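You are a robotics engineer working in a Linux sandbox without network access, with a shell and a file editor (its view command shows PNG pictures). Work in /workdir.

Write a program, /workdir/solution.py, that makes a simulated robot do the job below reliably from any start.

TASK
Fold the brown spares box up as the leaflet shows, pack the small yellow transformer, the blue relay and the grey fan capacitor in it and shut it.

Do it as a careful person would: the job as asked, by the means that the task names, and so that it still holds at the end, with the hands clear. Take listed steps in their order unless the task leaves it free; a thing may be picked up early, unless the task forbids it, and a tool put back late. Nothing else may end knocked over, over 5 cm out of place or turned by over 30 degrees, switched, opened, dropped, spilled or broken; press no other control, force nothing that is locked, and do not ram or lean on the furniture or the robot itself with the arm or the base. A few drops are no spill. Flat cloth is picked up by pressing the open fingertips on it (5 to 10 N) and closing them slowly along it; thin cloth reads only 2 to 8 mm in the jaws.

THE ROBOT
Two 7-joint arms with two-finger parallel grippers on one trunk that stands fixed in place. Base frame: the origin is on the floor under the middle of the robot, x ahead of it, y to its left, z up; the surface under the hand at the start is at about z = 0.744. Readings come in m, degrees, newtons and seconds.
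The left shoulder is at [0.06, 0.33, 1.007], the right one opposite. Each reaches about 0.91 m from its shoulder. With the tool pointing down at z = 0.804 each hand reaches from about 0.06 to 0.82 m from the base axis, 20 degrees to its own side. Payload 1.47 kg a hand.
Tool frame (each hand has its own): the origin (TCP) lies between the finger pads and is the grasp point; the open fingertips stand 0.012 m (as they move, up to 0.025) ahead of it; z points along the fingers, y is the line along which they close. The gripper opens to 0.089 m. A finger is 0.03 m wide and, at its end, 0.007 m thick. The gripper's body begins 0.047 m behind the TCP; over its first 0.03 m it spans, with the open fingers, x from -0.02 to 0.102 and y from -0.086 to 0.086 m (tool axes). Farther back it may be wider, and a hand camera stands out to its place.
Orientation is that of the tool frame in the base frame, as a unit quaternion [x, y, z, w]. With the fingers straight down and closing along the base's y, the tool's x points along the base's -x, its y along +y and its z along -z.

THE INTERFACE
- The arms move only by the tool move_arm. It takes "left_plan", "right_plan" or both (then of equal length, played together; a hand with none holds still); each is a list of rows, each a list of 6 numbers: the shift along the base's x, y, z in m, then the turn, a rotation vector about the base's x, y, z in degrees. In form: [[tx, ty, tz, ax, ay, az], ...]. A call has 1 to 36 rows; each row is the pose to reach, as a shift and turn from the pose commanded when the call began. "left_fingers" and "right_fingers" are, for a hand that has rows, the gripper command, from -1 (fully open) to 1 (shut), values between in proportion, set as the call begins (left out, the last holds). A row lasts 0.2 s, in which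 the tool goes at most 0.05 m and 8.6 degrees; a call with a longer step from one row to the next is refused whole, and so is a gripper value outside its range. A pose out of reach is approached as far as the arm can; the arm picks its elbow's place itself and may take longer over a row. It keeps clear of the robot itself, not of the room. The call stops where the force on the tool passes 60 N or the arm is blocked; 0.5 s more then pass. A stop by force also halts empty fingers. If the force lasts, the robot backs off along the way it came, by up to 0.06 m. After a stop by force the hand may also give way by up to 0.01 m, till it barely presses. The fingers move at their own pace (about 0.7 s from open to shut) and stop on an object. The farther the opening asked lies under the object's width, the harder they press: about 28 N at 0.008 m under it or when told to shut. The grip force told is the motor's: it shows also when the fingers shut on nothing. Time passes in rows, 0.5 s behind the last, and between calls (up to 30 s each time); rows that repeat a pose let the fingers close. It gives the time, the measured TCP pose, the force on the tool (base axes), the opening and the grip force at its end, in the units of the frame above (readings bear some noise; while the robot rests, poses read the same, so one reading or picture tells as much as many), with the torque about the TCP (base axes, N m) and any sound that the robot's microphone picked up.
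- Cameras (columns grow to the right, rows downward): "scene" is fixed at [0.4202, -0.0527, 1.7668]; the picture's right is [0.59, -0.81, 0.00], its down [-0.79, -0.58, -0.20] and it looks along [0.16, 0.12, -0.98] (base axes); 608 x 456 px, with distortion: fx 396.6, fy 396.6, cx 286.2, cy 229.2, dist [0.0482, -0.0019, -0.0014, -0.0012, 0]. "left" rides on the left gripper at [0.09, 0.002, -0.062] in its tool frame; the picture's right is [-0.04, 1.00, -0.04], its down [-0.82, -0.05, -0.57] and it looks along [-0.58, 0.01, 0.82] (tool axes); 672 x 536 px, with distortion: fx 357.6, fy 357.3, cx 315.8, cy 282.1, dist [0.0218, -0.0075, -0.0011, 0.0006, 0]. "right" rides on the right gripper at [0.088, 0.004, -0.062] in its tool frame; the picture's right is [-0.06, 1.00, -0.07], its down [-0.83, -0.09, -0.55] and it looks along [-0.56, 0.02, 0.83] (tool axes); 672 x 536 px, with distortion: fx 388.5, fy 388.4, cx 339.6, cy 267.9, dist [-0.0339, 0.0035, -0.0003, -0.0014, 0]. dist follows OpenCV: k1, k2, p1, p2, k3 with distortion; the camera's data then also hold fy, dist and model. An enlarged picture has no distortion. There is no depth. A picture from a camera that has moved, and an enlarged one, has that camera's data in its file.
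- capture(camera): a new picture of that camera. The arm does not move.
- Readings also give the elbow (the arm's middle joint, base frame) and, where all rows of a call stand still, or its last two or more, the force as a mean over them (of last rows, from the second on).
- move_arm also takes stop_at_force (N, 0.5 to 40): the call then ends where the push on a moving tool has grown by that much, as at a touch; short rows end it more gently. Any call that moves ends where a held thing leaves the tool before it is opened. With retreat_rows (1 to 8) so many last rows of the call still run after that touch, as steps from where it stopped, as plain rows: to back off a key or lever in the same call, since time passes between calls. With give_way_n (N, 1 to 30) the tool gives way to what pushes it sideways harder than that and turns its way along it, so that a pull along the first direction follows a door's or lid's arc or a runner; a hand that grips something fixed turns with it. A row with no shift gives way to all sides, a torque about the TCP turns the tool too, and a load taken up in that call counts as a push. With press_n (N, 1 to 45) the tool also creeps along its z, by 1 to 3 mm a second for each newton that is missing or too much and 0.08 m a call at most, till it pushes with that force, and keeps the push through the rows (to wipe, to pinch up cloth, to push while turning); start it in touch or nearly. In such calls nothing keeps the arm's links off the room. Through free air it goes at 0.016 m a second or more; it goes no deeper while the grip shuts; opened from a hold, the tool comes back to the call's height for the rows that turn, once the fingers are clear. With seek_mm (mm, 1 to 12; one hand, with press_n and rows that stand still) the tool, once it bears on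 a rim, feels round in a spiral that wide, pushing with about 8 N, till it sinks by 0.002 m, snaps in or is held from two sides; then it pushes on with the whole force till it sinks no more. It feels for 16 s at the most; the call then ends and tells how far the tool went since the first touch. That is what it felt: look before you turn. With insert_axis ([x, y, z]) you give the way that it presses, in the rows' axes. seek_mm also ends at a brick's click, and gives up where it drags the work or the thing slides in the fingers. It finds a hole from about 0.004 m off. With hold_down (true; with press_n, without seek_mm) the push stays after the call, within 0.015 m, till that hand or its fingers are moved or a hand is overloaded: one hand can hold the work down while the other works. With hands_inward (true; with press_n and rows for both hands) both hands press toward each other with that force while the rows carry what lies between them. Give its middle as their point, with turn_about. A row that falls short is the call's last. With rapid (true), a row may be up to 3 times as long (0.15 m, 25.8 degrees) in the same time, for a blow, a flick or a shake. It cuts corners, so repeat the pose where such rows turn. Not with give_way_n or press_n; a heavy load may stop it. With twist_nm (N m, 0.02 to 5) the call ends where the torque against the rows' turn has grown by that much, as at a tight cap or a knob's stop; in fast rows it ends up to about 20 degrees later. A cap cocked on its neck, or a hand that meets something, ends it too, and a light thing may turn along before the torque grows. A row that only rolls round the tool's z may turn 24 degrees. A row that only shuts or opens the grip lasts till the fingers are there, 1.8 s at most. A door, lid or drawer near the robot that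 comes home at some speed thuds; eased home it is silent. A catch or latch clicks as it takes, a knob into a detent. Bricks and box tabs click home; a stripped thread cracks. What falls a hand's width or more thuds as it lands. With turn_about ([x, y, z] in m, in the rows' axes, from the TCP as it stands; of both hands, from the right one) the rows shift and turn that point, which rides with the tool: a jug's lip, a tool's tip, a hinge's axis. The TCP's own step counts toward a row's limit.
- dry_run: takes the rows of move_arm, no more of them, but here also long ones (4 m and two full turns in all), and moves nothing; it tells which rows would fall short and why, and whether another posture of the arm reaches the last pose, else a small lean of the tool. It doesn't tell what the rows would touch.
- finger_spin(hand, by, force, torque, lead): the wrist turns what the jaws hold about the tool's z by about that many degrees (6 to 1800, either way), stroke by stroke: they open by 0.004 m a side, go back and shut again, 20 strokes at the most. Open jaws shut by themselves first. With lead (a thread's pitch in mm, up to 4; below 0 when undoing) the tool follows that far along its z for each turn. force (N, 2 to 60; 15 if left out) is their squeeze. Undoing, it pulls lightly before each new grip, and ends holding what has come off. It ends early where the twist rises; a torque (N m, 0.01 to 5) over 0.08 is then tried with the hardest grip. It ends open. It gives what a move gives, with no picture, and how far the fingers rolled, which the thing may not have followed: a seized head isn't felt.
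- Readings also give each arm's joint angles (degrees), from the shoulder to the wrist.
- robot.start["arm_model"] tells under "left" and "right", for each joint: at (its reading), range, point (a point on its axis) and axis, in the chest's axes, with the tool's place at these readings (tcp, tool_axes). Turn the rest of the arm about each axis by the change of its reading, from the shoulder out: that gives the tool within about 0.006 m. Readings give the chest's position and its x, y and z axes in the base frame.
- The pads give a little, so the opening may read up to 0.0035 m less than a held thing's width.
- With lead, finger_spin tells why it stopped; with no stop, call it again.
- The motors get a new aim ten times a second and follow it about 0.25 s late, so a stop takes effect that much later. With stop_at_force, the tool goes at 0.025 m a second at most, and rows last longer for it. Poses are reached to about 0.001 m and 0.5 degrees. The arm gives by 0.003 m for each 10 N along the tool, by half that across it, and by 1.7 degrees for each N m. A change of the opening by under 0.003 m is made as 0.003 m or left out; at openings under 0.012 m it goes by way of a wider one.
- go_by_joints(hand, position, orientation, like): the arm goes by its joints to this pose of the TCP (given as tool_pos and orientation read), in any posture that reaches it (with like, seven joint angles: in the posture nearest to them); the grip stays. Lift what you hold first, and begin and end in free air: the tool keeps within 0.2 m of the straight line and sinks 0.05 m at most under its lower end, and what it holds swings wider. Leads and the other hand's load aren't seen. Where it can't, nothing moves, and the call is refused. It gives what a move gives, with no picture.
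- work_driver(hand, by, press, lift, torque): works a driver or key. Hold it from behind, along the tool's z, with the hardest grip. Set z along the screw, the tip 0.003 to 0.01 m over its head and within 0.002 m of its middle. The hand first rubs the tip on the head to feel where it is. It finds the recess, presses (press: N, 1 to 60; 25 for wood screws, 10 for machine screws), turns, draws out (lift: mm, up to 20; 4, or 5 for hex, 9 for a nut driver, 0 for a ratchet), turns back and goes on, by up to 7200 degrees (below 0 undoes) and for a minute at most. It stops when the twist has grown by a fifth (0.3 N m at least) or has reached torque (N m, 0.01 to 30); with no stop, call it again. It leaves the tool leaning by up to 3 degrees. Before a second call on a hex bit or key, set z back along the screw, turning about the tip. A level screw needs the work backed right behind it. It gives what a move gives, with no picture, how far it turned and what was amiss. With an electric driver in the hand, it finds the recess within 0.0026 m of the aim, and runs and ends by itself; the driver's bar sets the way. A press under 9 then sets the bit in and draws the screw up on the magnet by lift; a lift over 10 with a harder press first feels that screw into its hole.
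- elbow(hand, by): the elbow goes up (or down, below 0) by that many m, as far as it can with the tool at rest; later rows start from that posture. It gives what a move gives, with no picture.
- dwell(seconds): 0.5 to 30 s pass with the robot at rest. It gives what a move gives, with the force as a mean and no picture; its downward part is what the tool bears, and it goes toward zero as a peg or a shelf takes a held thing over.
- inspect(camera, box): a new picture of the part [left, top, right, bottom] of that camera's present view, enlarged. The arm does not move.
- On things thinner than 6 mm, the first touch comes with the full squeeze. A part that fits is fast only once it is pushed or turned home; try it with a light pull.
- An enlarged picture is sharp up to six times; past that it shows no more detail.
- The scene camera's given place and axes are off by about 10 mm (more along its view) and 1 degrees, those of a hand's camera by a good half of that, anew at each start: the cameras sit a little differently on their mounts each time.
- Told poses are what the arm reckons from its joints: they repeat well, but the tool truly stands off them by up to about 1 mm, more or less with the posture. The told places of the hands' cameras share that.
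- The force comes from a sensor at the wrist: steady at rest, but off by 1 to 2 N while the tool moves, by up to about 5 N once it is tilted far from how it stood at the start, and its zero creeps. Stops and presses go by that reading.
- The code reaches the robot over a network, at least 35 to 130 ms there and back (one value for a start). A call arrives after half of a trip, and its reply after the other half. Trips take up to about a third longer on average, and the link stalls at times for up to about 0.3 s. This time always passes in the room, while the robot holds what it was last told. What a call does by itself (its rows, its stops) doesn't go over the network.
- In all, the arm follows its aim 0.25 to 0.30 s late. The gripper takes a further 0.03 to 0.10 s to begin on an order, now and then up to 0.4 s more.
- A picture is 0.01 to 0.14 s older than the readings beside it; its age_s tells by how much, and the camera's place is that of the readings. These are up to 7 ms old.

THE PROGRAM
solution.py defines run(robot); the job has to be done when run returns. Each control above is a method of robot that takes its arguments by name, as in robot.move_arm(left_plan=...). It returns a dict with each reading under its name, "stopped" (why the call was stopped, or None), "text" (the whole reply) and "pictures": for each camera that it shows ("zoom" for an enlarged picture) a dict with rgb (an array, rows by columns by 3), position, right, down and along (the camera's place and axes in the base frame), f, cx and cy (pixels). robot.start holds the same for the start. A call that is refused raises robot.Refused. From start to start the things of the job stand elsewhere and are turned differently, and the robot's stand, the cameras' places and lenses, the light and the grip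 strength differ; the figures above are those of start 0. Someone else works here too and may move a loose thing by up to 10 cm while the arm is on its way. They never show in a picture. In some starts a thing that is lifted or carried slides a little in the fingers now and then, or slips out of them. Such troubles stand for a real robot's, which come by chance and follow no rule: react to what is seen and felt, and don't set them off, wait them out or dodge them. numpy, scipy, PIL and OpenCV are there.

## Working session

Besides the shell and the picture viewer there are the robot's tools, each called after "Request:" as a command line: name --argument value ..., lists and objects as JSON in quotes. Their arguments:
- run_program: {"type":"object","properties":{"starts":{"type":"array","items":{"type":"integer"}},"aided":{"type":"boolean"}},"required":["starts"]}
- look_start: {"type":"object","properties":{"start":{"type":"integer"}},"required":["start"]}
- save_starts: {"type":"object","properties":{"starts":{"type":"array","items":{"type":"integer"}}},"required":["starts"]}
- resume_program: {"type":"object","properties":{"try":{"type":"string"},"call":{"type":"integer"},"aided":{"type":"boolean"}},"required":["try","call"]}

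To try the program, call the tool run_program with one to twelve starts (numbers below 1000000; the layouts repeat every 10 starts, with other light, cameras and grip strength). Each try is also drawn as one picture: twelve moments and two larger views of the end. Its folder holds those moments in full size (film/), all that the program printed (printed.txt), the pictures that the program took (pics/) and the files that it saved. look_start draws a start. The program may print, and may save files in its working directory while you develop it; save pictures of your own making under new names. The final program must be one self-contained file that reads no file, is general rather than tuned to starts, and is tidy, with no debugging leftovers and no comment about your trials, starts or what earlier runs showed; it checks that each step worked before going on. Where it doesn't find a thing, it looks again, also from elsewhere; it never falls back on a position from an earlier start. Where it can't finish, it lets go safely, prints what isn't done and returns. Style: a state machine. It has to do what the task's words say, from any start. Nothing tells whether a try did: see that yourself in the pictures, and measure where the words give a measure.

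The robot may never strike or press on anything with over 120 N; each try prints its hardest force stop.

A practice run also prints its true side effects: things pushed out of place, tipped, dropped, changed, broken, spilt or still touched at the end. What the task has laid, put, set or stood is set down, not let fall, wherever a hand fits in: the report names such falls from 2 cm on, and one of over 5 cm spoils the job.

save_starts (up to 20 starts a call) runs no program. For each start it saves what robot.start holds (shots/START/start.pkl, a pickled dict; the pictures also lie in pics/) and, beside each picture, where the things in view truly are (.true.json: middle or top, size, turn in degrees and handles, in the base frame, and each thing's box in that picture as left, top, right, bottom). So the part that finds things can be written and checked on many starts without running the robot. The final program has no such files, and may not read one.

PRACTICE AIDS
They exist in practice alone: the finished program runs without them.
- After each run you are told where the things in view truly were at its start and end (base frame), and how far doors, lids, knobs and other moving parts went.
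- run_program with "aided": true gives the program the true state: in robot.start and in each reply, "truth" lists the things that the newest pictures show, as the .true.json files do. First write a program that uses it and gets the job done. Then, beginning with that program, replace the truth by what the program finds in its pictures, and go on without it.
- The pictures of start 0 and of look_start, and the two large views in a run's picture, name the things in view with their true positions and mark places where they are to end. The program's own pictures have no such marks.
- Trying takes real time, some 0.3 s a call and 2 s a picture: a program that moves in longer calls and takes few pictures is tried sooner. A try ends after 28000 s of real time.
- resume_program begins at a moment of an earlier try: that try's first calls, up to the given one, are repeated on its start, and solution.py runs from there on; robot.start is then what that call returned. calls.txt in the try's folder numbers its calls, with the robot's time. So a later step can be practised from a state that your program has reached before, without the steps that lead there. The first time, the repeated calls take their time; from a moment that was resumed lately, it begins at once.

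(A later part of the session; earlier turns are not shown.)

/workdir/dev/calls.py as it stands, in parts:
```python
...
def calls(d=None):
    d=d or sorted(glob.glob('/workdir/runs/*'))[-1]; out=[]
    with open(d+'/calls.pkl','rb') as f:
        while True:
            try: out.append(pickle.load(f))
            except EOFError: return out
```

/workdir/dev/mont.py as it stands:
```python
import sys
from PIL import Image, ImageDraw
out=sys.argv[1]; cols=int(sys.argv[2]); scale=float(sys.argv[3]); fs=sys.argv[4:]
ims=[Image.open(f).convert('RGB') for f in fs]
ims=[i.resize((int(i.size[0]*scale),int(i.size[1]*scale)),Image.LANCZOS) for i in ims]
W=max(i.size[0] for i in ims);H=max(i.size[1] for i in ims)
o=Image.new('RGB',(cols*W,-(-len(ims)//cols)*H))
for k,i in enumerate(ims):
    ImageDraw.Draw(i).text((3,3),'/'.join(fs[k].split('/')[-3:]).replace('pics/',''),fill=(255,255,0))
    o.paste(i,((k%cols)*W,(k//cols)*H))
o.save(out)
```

```bash
cd /workdir && cat dev/motion.py dev/dbg.py
```

```text
import re

import cv2
import numpy as np
from scipy.spatial.transform import Rotation

HANDS = ("left", "right")
SHOULDER = {"left": np.array([0.06, 0.33, 1.007]), "right": np.array([0.06, -0.33, 1.007])}
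JAW_MAX = 0.0889
FINGER_HALF = 0.015
PAD = 0.0065
UPRIGHT = np.diag([1.0, -1.0, -1.0])


def turn(axis, degrees):
    return Rotation.from_euler(axis, degrees, degrees=True).as_matrix()


def attitude(camera, to_x=0.0, to_y=0.0):
    """Fingers down, camera at the azimuth `camera`, wrist leaning towards +x and +y."""
    return turn("y", to_x) @ turn("x", -to_y) @ turn("z", camera) @ UPRIGHT


def tip_ahead(opening):
    """How far the fingertips stand ahead of the TCP."""
    return np.sqrt(0.055 ** 2 - (0.0355 - (JAW_MAX - opening) / 2) ** 2) - 0.030


def cosd(a):
    return np.cos(np.radians(a))


def sind(a):
    return np.sin(np.radians(a))


def sweep(first, last, step):
    return np.linspace(first, last, int(np.ceil(abs(last - first) / step)) + 1)


def spare_reach(hand, pose):
    """How much the arm could still stretch at this pose."""
    p, r = pose
    to_shoulder = SHOULDER[hand] - (p - 0.247 * r[:, 2])
    along = to_shoulder @ r[:, 2]
    return 0.649 - np.hypot(along, np.linalg.norm(to_shoulder - along * r[:, 2]) - 0.076)


class Trouble(Exception):
    """A step did not go as planned."""


class Arms:
    """Moves both hands through absolute poses (position, rotation matrix)."""

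    def __init__(self, robot):
        self.robot = robot
        self.reading = robot.start
        self.aim = {hand: self.pose(hand) for hand in HANDS}

    def pose(self, hand):
        return (np.array(self.reading[hand + "_tool_pos"]),
                Rotation.from_quat(self.reading[hand + "_orientation"]).as_matrix())

    def force(self, hand):
        return np.array(self.reading.get(hand + "_mean force", self.reading[hand + "_wrist_force"]))

    def opening(self, hand):
        return self.reading[hand + "_gripper_width"]

    def _rows(self, ways, step, angle):
        rows = {hand: [self.aim[hand]] for hand in ways}
        for i in range(max(map(len, ways.values()))):
            legs = {}
            for hand, way in ways.items():
                (p0, r0), (p1, r1) = rows[hand][-1], way[min(i, len(way) - 1)]
                legs[hand] = p0, r0, p1 - p0, Rotation.from_matrix(r1 @ r0.T).as_rotvec()
            count = int(np.ceil(max(max(np.linalg.norm(d) / step, np.degrees(np.linalg.norm(v)) / angle, 1)
                                    for _, _, d, v in legs.values()) - 1e-6))
            for hand, (p0, r0, d, v) in legs.items():
                rows[hand] += [(p0 + d * k / count, Rotation.from_rotvec(v * k / count).as_matrix() @ r0)
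                               for k in range(1, count + 1)]
        return {hand: poses[1:] for hand, poses in rows.items()}

    def move(self, ways, jaws=None, step=0.04, angle=8.0, carrying=False, **options):
        """Leads each hand through its poses. Returns why it was stopped, or None."""
        rows = self._rows(ways, step, angle)
        for hand, opening in (jaws or {}).items():
            options[hand + "_fingers"] = float(np.clip(1 - 2 * opening / JAW_MAX, -1, 1))
        while all(rows.values()):
            plans = {}
            for hand, poses in rows.items():
                p0, r0 = self.aim[hand]
                plans[hand + "_plan"] = [
                    np.r_[p - p0, Rotation.from_matrix(r @ r0.T).as_rotvec(degrees=True)].tolist()
                    for p, r in poses[:36]]
            self.reading = self.robot.move_arm(**plans, **options)
            why = self.reading["stopped"]
            short = [f"{key}: {value}" for key, value in self.reading.items() if "out of reach" in key]
            for hand, poses in rows.items():
                self.aim[hand] = self.pose(hand) if why or short else poses[:36][-1]
            if short:
                raise Trouble(short[0])
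            if why and "left the tool" in why and not carrying:
                # Empty fingers that come off the card are reported as a lost load.
                done = int(re.search(r"row (\d+)", why).group(1)) - 1
                rows = self._rows({hand: poses[min(done, len(poses) - 1):] for hand, poses in rows.items()},
                                  step, angle)
            elif why:
                return why
            else:
                rows = {hand: poses[36:] for hand, poses in rows.items()}
        return None

    def go(self, hand, way, jaw=None, **options):
        return self.move({hand: way}, None if jaw is None else {hand: jaw}, **options)

    def shift(self, hand, by, **options):
        p, r = self.aim[hand]
        return self.go(hand, [(p + np.array(by), r)], **options)

    def set_jaw(self, hand, opening):
        return self.go(hand, [self.aim[hand]] * 2, jaw=opening)
import pickle
np.set_printoptions(precision=4, suppress=True, linewidth=200)
SHORT={'left side':'LS','right side':'RS','left front ear':'LFE','right front ear':'RFE','left back ear':'LBE','right back ear':'RBE','front wall':'FW','wall top':'WT','inner wall':'IW','back wall':'BW','lid':'LID','lid flap':'FL','left lid wing':'LW','right lid wing':'RW'}
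def truth(r):
    return {t['name'].replace('brown spares box ','').replace('brown spares ',''):t for t in r.get('truth',[])}
def log(*a):
    with open('log.txt','a') as f: print(*a,file=f)
class Spy:
    """Logs every call."""
    def __init__(s,robot):
        s._r=robot; s.start=robot.start; s.Refused=robot.Refused; s.n=0; s.last={}; s.now=robot.start; s.T=truth(robot.start)
    def __getattr__(s,name):
        def call(**kw):
            r=getattr(s._r,name)(**kw); s.n+=1; s.now=r; T=truth(r); s.T.update(T)
            o='%d %s t%.0f'%(s.n,name[:4]+''.join(h[0].upper() for h in ('left','right') if h+'_plan' in kw),r.get('time_s',-1))
            cur={k:round(T[n]['now']) for n,k in SHORT.items() if n in T}
            if 'box' in T: cur['box']='(%d,%d,%d)y%gt%g'%(*np.round(np.array(T['box']['centre'])*1000),T['box']['yaw'],T['box']['tilt'])
            for k,v in cur.items():
                if s.last.get(k,0)!=v: o+=' %s%s'%(k,v)
            s.last.update(cur)
            for h in ('left','right'):
                f=r.get(h+'_mean force',r.get(h+'_wrist_force',[0,0,0]))
                if np.linalg.norm(f)>1.5: o+=' F%s(%.1f,%.1f,%.1f)'%(h[0],*f)
                if r.get(h+'_finger_force',0)>2 and r[h+'_gripper_width']>0.0003: o+=' G%s%.1f/%.0fN'%(h[0],r[h+'_gripper_width']*1000,r[h+'_finger_force'])
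                if r.get(h+'_elbow',[0,0,2])[2]<1.0: o+=' ELBOW%s%.2f'%(h[0],r[h+'_elbow'][2])
            if r.get('stopped'): o+=' STOP '+r['stopped'][11:80]
            for k,v in r.items():
                if 'sound' in k or 'hear' in k or 'microph' in k: o+=' %s:%s'%(k,v)
                elif 'reach' in k or 'clear' in k: o+=' SHORT %s %s'%(k[0],str(v)[:130])
            log(o)
            with open('calls.pkl','ab') as f: pickle.dump((name,kw,{k:v for k,v in r.items() if k!='pictures'}),f)
            return r
        return call
def true_pose(T):
    b=T['box']; yaw=b['yaw']; o=np.array(b['centre'])
    for n in ('back wall','front wall'):
        pass
    return o,yaw
def snap(robot,centre,half=0.17):
    c=SCENE if 'scene' not in robot.start['pictures'] else robot.start['pictures']['scene']
    if c is None: c=robot.capture(camera='scene')['pictures']['scene']; globals()['SCENE']=c
    d=np.array(centre)-c['position']; z=d@c['along']
    u=c['cx']+c['f']*(d@c['right'])/z; v=c['cy']+c['f']*(d@c['down'])/z; h=c['f']*half/z
    robot.inspect(camera='scene',box=[int(max(0,u-h*1.33)),int(max(0,v-h)),int(min(607,u+h*1.33)),int(min(455,v+h))])
SCENE=None
```

```bash
cd /workdir && cat dev/fold.py dev/e4.py dev/last.sh; ls runs
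```

```text
class Folder:
    def __init__(self, robot):
        self.robot = robot
        self.arms = Arms(robot)
        self.table = 0.7437
        self.edge = 0.455
        self.locate()

    def locate(self):
        o, yaw = true_pose(self.robot.T)
        self.place(o[0], o[1], yaw)

    def place(self, x, y, yaw):
        self.origin, self.yaw, self.axes = np.array([x, y, self.table]), yaw, turn("z", yaw)

    def at(self, point, att, jaw=0.0, finger=0, across=0.0):
        """Tool pose that puts a fingertip (finger +-1: that pad's edge; 0: midway) at a box-frame point."""
        r = self.axes @ att
        return (self.origin + self.axes @ np.array(point) - r @ [across, finger * jaw / 2, tip_ahead(jaw)], r)

    def home(self):
        ways = {h: [(np.array([0.42, s * 0.24, 1.0]), turn("z", s * a) @ UPRIGHT) for a in (-90, 0)] for h, s in zip(HANDS, (1, -1))}
        self.arms.move(ways)

    def rest(self, hand):
        s = 1 if hand == "left" else -1
        self.arms.go(hand, [(np.array([0.42, s * 0.27 + 0.05, self.table + 0.22]), UPRIGHT)])

    def hold(self, hand, x, y, att, jaw, force=18):
        low = FINGER_HALF * np.sign(-att[2, 0]) * (abs(att[2, 0]) > 0.02)
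        pose = lambda z: self.at((x, y, z), att, jaw, across=low)
        self.arms.go(hand, [pose(0.11), pose(0.03), pose(0.008), pose(0.004)], jaw=jaw)
        p0 = self.arms.pose(hand)[0]
        self.arms.go(hand, [self.arms.aim[hand]] * 6, press_n=force, hold_down=True, insert_axis=[0, 0, -1])
        log('  hold drift', (self.arms.pose(hand)[0] - p0) * 1000)

    def release(self, hand, by=0.1):
        self.arms.shift(hand, (0, 0, 0.025), step=0.008)
        self.arms.go(hand, [self.arms.aim[hand]])
        self.arms.aim[hand] = self.arms.pose(hand)
        self.arms.shift(hand, (0, 0, by))

    def drag(self, hand, grip, camera, goals, jaw=0.07):
        att = attitude(camera)
        self.hold(hand, *grip, att, jaw, force=12)
        way = []
        for x, y, yaw in goals:
            o = np.array([x, y, 0]) - turn("z", yaw) @ [*grip, 0]
            self.place(o[0], o[1], yaw)
            way.append(self.at((*grip, 0.004), att, jaw))
        self.arms.go(hand, way, step=0.02, angle=6, press_n=12)
        self.release(hand)

    def fold_side(self, s, bend=137):
        hand, other = ("right", "left") if s > 0 else ("left", "right")
        self.hold(other, -s * 0.035, 0.04, attitude(90 + 90 * s), 0.04, force=20)
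        self.locate()
        att, jaw = attitude(90, to_x=s * 40), 0.022
        def pose(a, r=0.038, y=-0.04):
            return self.at((s * (0.0865 + r * cosd(a) + 0.0015 * sind(a)), y, 0.0015 + r * sind(a) - 0.0015 * cosd(a)), att, jaw, finger=s)
        out = lambda x, z: self.at((s * x, -0.04, z), att, jaw, finger=s)
        self.arms.go(hand, [out(0.17, 0.08), out(0.17, -0.006), out(0.15, -0.008), out(0.135, -0.008)], jaw=jaw)
        ys = lambda a: np.interp(a, [20, 70], [-0.04, 0.02])
        self.arms.go(hand, [pose(a, np.interp(a, [-8, 30], [0.044, 0.038]), ys(a)) for a in sweep(-8, 45, 7)])
        self.arms.go(hand, [pose(a, 0.038, ys(a)) for a in sweep(50, bend, 7)])
        self.arms.go(hand, [pose(a, np.interp(a, [60, 100], [0.046, 0.038]), 0.02) for a in sweep(bend, 60, 12)])
        self.arms.shift(hand, -0.07 * self.arms.aim[hand][1][:, 2] + [0, 0, 0.02])
        self.release(other)

    def part_pose(self, xy, z, r, jaw):
        low = FINGER_HALF * abs(r[2, 0])
        return (np.array([xy[0], xy[1], self.table + z + low]) - r[:, 2] * tip_ahead(jaw), r)

    def grip_attitude(self, hand, xy, closing):
        """Least lean about the closing line with which the hand reaches the place."""
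        camera = (closing + 90 + 90) % 180 - 90
        for lean in (0, 10, -10, 20, -20, 30, -30, 38, -38):
            for cam in (camera, camera - 180 * np.sign(camera)):
                r = turn("z", cam) @ turn("y", lean) @ UPRIGHT
                if lean <= 10 and abs(cam) < 135 and spare_reach(hand, self.part_pose(xy, 0.05, r, 0.04)) > 0.02:
                    return r
        raise Trouble("out of reach")

    def pick(self, name):
        t = self.robot.T[name]
        closing = t["yaw"] + (0 if "capac" in name else 90)
        width = t["size"][0 if "capac" in name else 1]
        r = self.grip_attitude("right", t["centre"], closing)
        pose = lambda z: self.part_pose(t["centre"], z, r, width)
        self.arms.go("right", [pose(0.06), pose(0.02), pose(0.004)], jaw=width + 0.02)
        self.arms.set_jaw("right", width - 0.01)
        self.arms.go("right", [pose(0.034)])
        return r, width

    def park(self, name, xy):
        r, width = self.pick(name)
        r = turn("z", -np.degrees(np.arctan2(r[1, 0], r[0, 0]))) @ r
        pose = lambda z: self.part_pose(xy, z, r, width)
        self.arms.go("right", [pose(0.034), pose(0.008), pose(0.004)])
        self.arms.set_jaw("right", width + 0.02)
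        self.arms.go("right", [pose(0.06)])
def run(robot):
    robot=Spy(robot); f=Folder(robot)
    f.home()
    for n,y in (('small yellow transformer',-0.40),('blue relay',-0.32),('grey fan capacitor',-0.24)): f.park(n,(f.edge+0.08,y))
    f.rest('right')
    f.drag('left',(0,0.06),0,[(f.edge+0.06,0.2,2),(f.edge+0.06,0.08,-90)])
    f.locate(); f.rest('left'); snap(robot,f.origin,0.3)
    f.fold_side(1)
    f.rest('left'); snap(robot,f.origin)
    f.locate(); f.fold_side(-1)
    f.rest('left'); f.rest('right'); snap(robot,f.origin)
#!/bin/bash
cd /workdir; d=$(ls -d runs/* | tail -1); echo $d $(tail -1 $d/calls.txt); cat $d/log.txt
fs=$(ls $d/pics/*.png | grep -v '/000_' | tail -n ${1:-6}); [ -n "$fs" ] && python3 dev/mont.py tmp/m.png ${2:-3} ${3:-0.75} $fs
002_start0
003_start0
004_start0
005_start0
006_start0
007_start0
008_start0
009_start0
010_start0
011_start0
012_start0
013_start0
014_start0
```

```bash
cd /workdir && dev/last.sh 4 2 0.9; ls runs/014_start0 runs/014_start0/film start0 start0/pics; ls tmp
```

```text
runs/014_start0 36 77.2 s move_arm
1 moveLR t6 box(628,159,745)y2t0
2 moveR t9
3 moveR t10 Gr36.0/26N
4 moveR t11 Fr(0.2,-0.1,-2.0) Gr36.0/27N
5 moveR t14 Gr36.0/27N
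6 moveR t16
7 moveR t17
8 moveR t20
9 moveR t21 Gr28.4/27N
10 moveR t22 Gr28.4/28N
11 moveR t25 Gr28.4/28N
12 moveR t26
13 moveR t27
14 moveR t30
15 moveR t32 Gr48.5/23N
16 moveR t33 Fr(0.0,0.0,-1.8) Gr48.5/23N
17 moveR t35 Fr(-0.1,-0.1,1.6) Gr48.5/23N
18 moveR t37
19 moveR t38
20 moveR t39
21 moveL t42
22 moveL t44 box(630,158,745)y2t0 Fl(-2.5,0.9,10.0) Gl71.6/4N
  hold drift [ 2.1 -0.6 -1.3]
23 moveL t49 box(494,55,745)y-38t0 Fl(-0.2,2.1,7.5) Gl74.2/3N
24 moveL t51 box(494,54,745)y-38t0 STOP row 4 (left hand): the held thing left the tool; the commanded pose i
25 moveL t52
26 moveL t53
27 moveL t54
28 moveL t57
29 insp t-1
30 moveL t62
31 moveL t64 box(497,53,745)y-38t0 Fl(-3.3,2.1,16.1) Gl40.9/3N
  hold drift [ 3.1 -2.4 -1.5]
32 moveR t68 box(498,52,745)y-38t0 Fl(-2.8,1.9,19.0) Gl40.9/4N Fr(2.8,-1.9,4.6)
33 moveR t70 Fl(-2.7,1.8,18.4) Gl40.9/4N
34 moveR t74 Fl(-2.4,1.7,18.5) Gl40.9/3N
35 moveR t76 Fl(-2.7,1.6,18.8) Gl40.9/4N
36 moveR t77 Fl(-2.5,1.6,18.4) Gl40.9/3N SHORT r row 2 (row 2: the arm is stretched; short by 0.016 m and 0.0 degrees)
runs/014_start0:
calls.pkl
calls.txt
film
film.png
log.txt
pics
printed.txt
solution.py

runs/014_start0/film:
00_0s.png
01_5s.png
02_17s.png
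03_22s.png
04_27s.png
05_33s.png
06_44s.png
07_49s.png
08_57s.png
09_62s.png
10_74s.png
11_77s.png

start0:
pics

start0/pics:
000_left.json
000_left.png
000_right.json
000_right.png
000_scene.json
000_scene.png
blank.png
blank_raw.png
fing.png
leaf.png
m.png
sc0.png
sc1.png
```

View /workdir/start0/pics/000_scene.png

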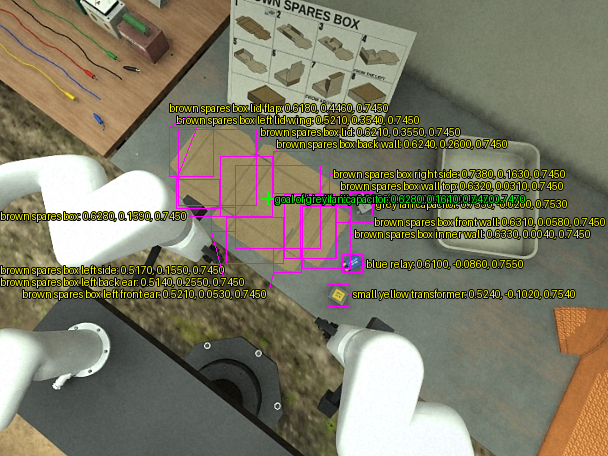

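View /workdir/tmp/blank_raw.png

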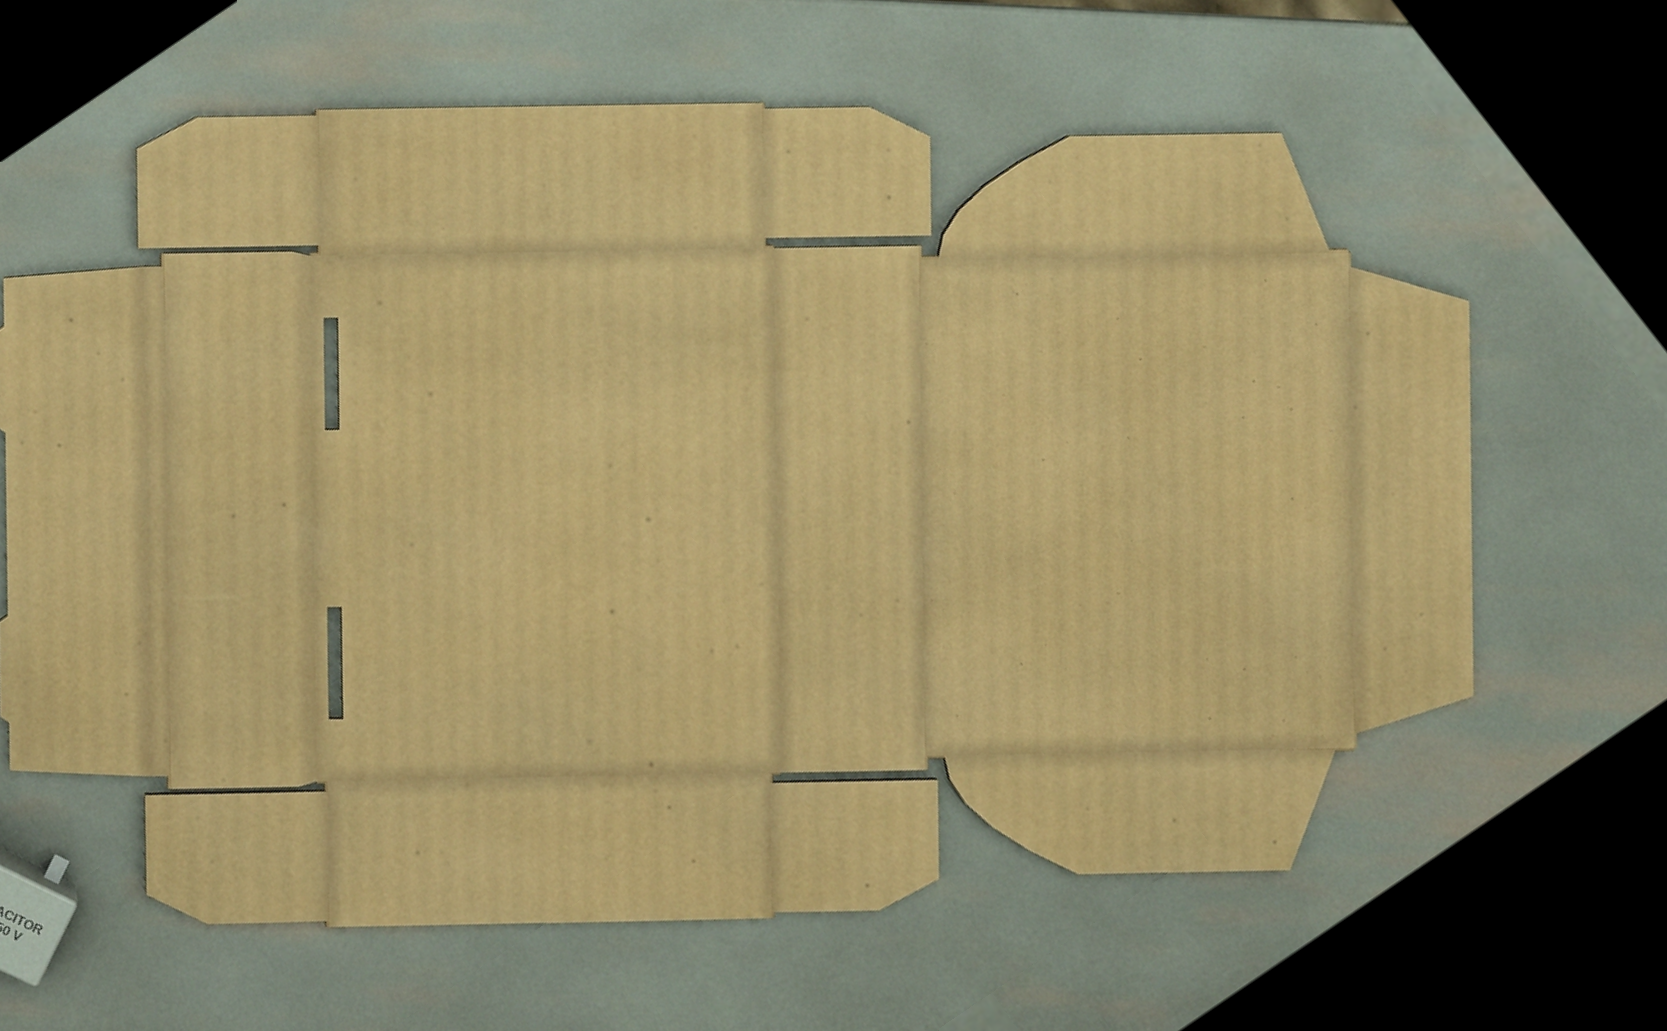

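View /workdir/tmp/leaf.png

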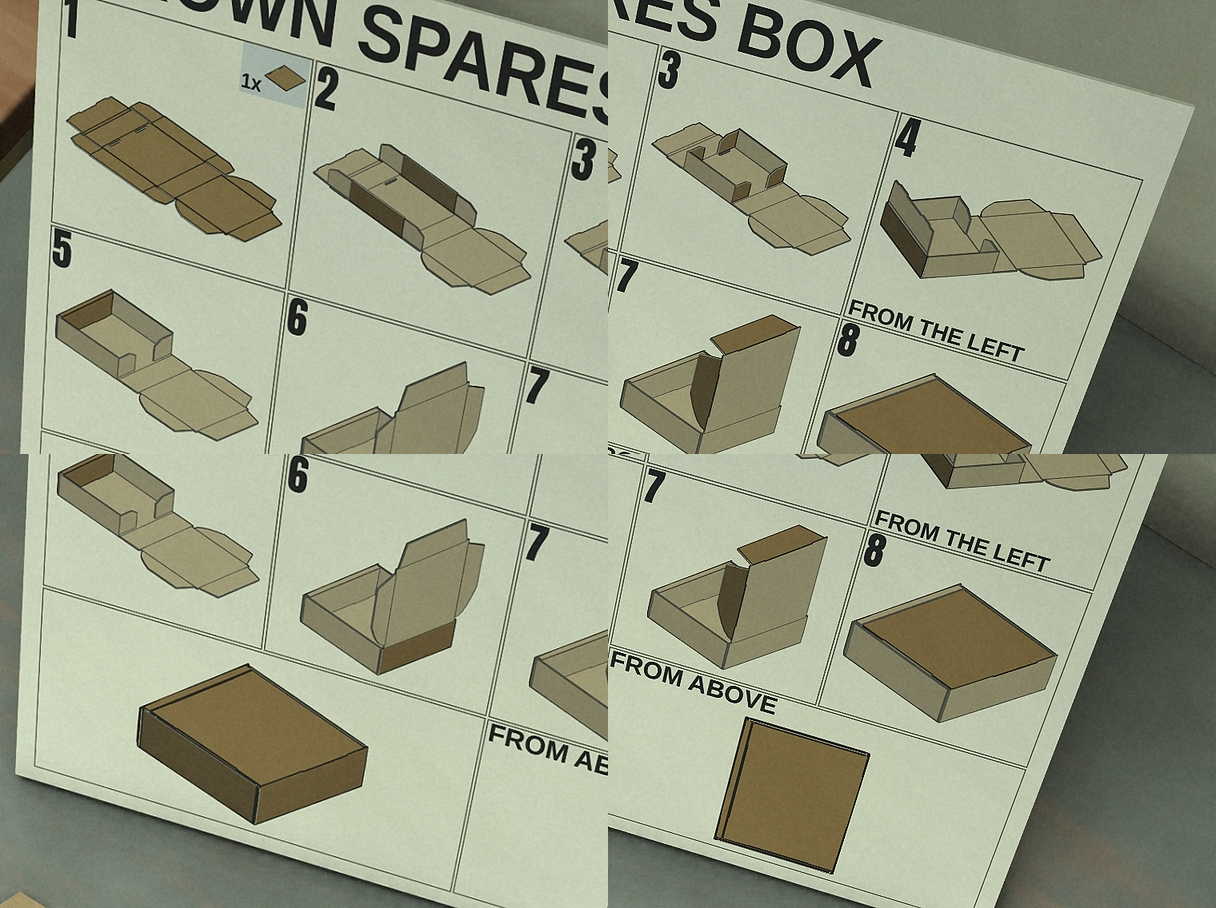

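```bash
cd /workdir && cat dev/calls.py; python3 -c "
import sys; sys.path.insert(0,'dev')
from calls import calls
c=calls('runs/014_start0')
for i in (21,22,30):
    n,kw,r=c[i]
    print(i+1,n,{k:v for k,v in r.items() if k.startswith('left') or k in('stopped',)})
    print(r['text'][:1500])
print(c[22][2]['truth'])
"
```

```text
import pickle,glob
def calls(d=None):
    d=d or sorted(glob.glob('/workdir/runs/*'))[-1]; out=[]
    with open(d+'/calls.pkl','rb') as f:
        while True:
            try: out.append(pickle.load(f))
            except EOFError: return out
22 move_arm {'stopped': None, 'left_tool_pos': [0.6283, 0.2184, 0.7645], 'left_orientation': [1.0, 0.015, 0.002, -0.001], 'left_wrist_force': [-3.1, 1.4, 12.2], 'left_mean force': [-2.47, 0.94, 10.01], 'left_still pressing with': 12, 'left_wrist_torque': [0.04, 0.05, 0.01], 'left_gripper_width': 0.0716, 'left_finger_force': 4.0, 'left_joint angles': [27.3, 37.8, -18.3, 101.2, 16.1, 43.4, 2.5], 'left_elbow': [0.262, 0.2439, 1.2081], "left joints allow a turn about the tool's z of": [220.0, -200.0]}
time_s: 44.1
left_tool_pos: [0.6283, 0.2184, 0.7645]
left_orientation: [1.0, 0.015, 0.002, -0.001]
left_wrist_force: [-3.1, 1.4, 12.2]
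left_mean force: [-2.47, 0.94, 10.01]
left_still pressing with: 12
left_wrist_torque: [0.04, 0.05, 0.01]
left_gripper_width: 0.0716
left_finger_force: 4.0
left_joint angles: [27.3, 37.8, -18.3, 101.2, 16.1, 43.4, 2.5]
left_elbow: [0.262, 0.2439, 1.2081]
right_tool_pos: [0.4196, -0.22, 0.9639]
right_orientation: [1.0, -0.001, -0.001, -0.002]
right_wrist_force: [-0.2, -0.1, -0.1]
right_mean force: [-0.16, -0.09, -0.09]
right_wrist_torque: [0.02, -0.02, 0.0]
right_gripper_width: 0.0683
right_finger_force: 0.1
right_joint angles: [17.0, -17.6, -0.1, 135.5, 0.2, 62.2, 16.9]
right_elbow: [0.0229, -0.3411, 1.3019]
left joints allow a turn about the tool's z of: [220.0, -200.0]
chest position: [-0.0003, -0.0001, 1.0071]
chest axes: [[1.0, 0.0, 0.0003], [0.0, 1.0, 0.0001], [-0.0003, -0.0001, 1.0]]
23 move_arm {'stopped': None, 'left_tool_pos': [0.5176, 0.0804, 0.7517], 'left_orientation': [0.708, -0.706, 0.004, -0.002], 'left_wrist_force': [-0.2, 2.1, 7.5], 'left_wrist_torque': [-0.05, 0.0, 0.07], 'left_gripper_width': 0.0742, 'left_finger_force': 2.8, 'left_joint angles': [26.4, 28.9, 2.3, 117.1, -2.3, 33.5, -59.6], 'left_elbow': [0.2271, 0.2449, 1.238], "left joints allow a turn about the tool's z of": [150.0, -270.0]}
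time_s: 49.2
left_tool_pos: [0.5176, 0.0804, 0.7517]
left_orientation: [0.708, -0.706, 0.004, -0.002]
left_wrist_force: [-0.2, 2.1, 7.5]
left_wrist_torque: [-0.05, 0.0, 0.07]
left_gripper_width: 0.0742
left_finger_force: 2.8
left_joint angles: [26.4, 28.9, 2.3, 117.1, -2.3, 33.5, -59.6]
left_elbow: [0.2271, 0.2449, 1.238]
right_tool_pos: [0.4197, -0.2199, 0.9638]
right_orientation: [1.0, -0.001, -0.001, -0.001]
right_wrist_force: [-0.2, 0.0, -0.1]
right_wrist_torque: [0.0, -0.02, 0.0]
right_gripper_width: 0.0683
right_finger_force: 0.1
right_joint angles: [17.0, -17.6, -0.1, 135.5, 0.2, 62.2, 16.9]
right_elbow: [0.0229, -0.3411, 1.3019]
left joints allow a turn about the tool's z of: [150.0, -270.0]
chest position: [-0.0001, -0.0, 1.0071]
chest axes: [[1.0, 0.0, 0.0001], [0.0, 1.0, 0.0], [-0.0001, 0.0, 1.0]]
31 move_arm {'stopped': None, 'left_tool_pos': [0.4943, 0.1052, 0.7702], 'left_orientation': [0.326, 0.945, 0.001, 0.004], 'left_wrist_force': [-3.6, 2.4, 19.6], 'left_mean force': [-3.27, 2.13, 16.13], 'left_still pressing with': 20, 'left_wrist_torque': [0.06, 0.24, 0.0], 'left_gripper_width': 0.0409, 'left_finger_force': 3.4, 'left_joint angles': [14.7, 22.5, 12.6, 124.5, -9.2, 33.3, 176.1], 'left_elbow': [0.211, 0.2778, 1.258], "left joints allow a turn about the tool's z of": [360.0, -50.0]}
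time_s: 64.2
left_tool_pos: [0.4943, 0.1052, 0.7702]
left_orientation: [0.326, 0.945, 0.001, 0.004]
left_wrist_force: [-3.6, 2.4, 19.6]
left_mean force: [-3.27, 2.13, 16.13]
left_still pressing with: 20
left_wrist_torque: [0.06, 0.24, 0.0]
left_gripper_width: 0.0409
left_finger_force: 3.4
left_joint angles: [14.7, 22.5, 12.6, 124.5, -9.2, 33.3, 176.1]
left_elbow: [0.211, 0.2778, 1.258]
right_tool_pos: [0.4195, -0.2199, 0.9639]
right_orientation: [1.0, -0.001, -0.001, -0.001]
right_wrist_force: [-0.4, 0.0, 0.1]
right_mean force: [-0.21, 0.03, 0.02]
right_wrist_torque: [0.0, -0.05, 0.0]
right_gripper_width: 0.0683
right_finger_force: 0.1
right_joint angles: [17.0, -17.6, -0.1, 135.5, 0.2, 62.2, 16.9]
right_elbow: [0.0229, -0.3411, 1.3019]
left joints allow a turn about the tool's z of: [360.0, -50.0]
chest position: [-0.0004, -0.0, 1.0071]
chest axes: [[1.0, 0.0, 0.0004], [0.0, 1.0, 0.0], [-0.0004, 0.0, 1.0]]
[{'name': 'brown spares box', 'centre': [0.494, 0.055, 0.745], 'size': [0.173, 0.153, 0.003], 'yaw': -38.0, 'tilt': 0, 'foot_top_z': [0.744, 0.747]}, {'name': 'small yellow transformer', 'centre': [0.534, -0.4, 0.754], 'size': [0.042, 0.036, 0.021], 'yaw': 0.0, 'tilt': 0, 'foot_top_z': [0.744, 0.765]}, {'name': 'brown spares box inside', 'top': [0.495, 0.056, 0.747], 'size': [0.146, 0.116], 'yaw': -38.0}, {'name': 'blue relay', 'centre': [0.535, -0.32, 0.755], 'size': [0.044, 0.028, 0.022], 'yaw': 180.0, 'tilt': 0, 'foot_top_z': [0.744, 0.766]}, {'name': 'grey fan capacitor', 'centre': [0.534, -0.241, 0.753], 'size': [0.049, 0.039, 0.02], 'yaw': 90.0, 'tilt': 0, 'foot_top_z': [0.744, 0.763]}, {'name': 'brown spares box back wall', 'centre': [0.556, 0.134, 0.745], 'moves': 'turns', 'axis': [0.79, -0.61, 0.0], 'pivot': [0.541, 0.115, 0.745], 'now': 0.0, 'shut_open': [90.0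, 0.0]}, {'name': 'brown spares box right side', 'centre': [0.582, -0.013, 0.745], 'moves': 'turns', 'axis': [-0.61, -0.79, 0.0], 'pivot': [0.563, 0.002, 0.745], 'now': 0.0, 'shut_open': [90.0, 0.0]}, {'name': 'brown spares box left side', 'centre': [0.407, 0.122, 0.745], 'moves': 'turns', 'axis': [0.61, 0.79, 0.0], 'pivot': [0.426, 0.108, 0.745], 'now': 0.0, 'shut_open': [90.0, 0.0]}, {'name': 'brown spares box right back ear', 'centre': [0.643, 0.066, 0.745], 'handles': [[0.652, 0.085, 0.745]], 'moves': 'turns', 'axis': [0.79, -0.61, 0.0], 'pivot': [0.627, 0.045, 0.745], 'now': 0.0, 'shut_open': [90.0, 0.0]}, {'name': 'brown spares box left back ear', 'centre': [0.468, 0.202, 0.745], 'handles': [[0.488, 0.212, 0.745]], 'moves': 'turns', 'axis': [0.79, -0.61, 0.0], 'pivot': [0.451, 0.181, 0.745], 'now': 0.1, 'shut_open': [90.0, 0.0]}, {'name': 'brown spares box front wall', 'centre': [0.433, -0.025, 0.745], 'moves': 'turns', 'axis': [-0.79, 0.61, 0.0], 'pivot': [0.447, -0.006, 0.745], 'now': 0.0, 'shut_open': [90.0, 0.0]}, {'name': 'brown spares box lid', 'centre': [0.614, 0.21, 0.745], 'moves': 'turns', 'axis': [0.79, -0.61, 0.0], 'pivot': [0.571, 0.153, 0.745], 'now': -0.0, 'shut_open': [90.0, 0.0]}, {'name': 'brown spares box wall top', 'centre': [0.416, -0.047, 0.745], 'moves': 'turns', 'axis': [-0.79, 0.61, 0.0], 'pivot': [0.418, -0.044, 0.745], 'now': 0.0, 'shut_open': [90.0, 0.0]}, {'name': 'brown spares box right front ear', 'centre': [0.519, -0.094, 0.745], 'handles': [[0.502, -0.109, 0.745]], 'moves': 'turns', 'axis': [-0.79, 0.61, 0.0], 'pivot': [0.538, -0.071, 0.745], 'now': 0.0, 'shut_open': [90.0, 0.0]}, {'name': 'brown spares box left front ear', 'centre': [0.344, 0.041, 0.745], 'handles': [[0.338, 0.017, 0.745]], 'moves': 'turns', 'axis': [-0.79, 0.61, 0.0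], 'pivot': [0.362, 0.065, 0.745], 'now': 0.0, 'shut_open': [90.0, 0.0]}, {'name': 'brown spares box inner wall', 'centre': [0.399, -0.068, 0.745], 'handles': [[0.39, -0.08, 0.745]], 'moves': 'turns', 'axis': [-0.79, 0.61, 0.0], 'pivot': [0.414, -0.049, 0.745], 'now': -0.0, 'shut_open': [90.0, 0.0]}]
```

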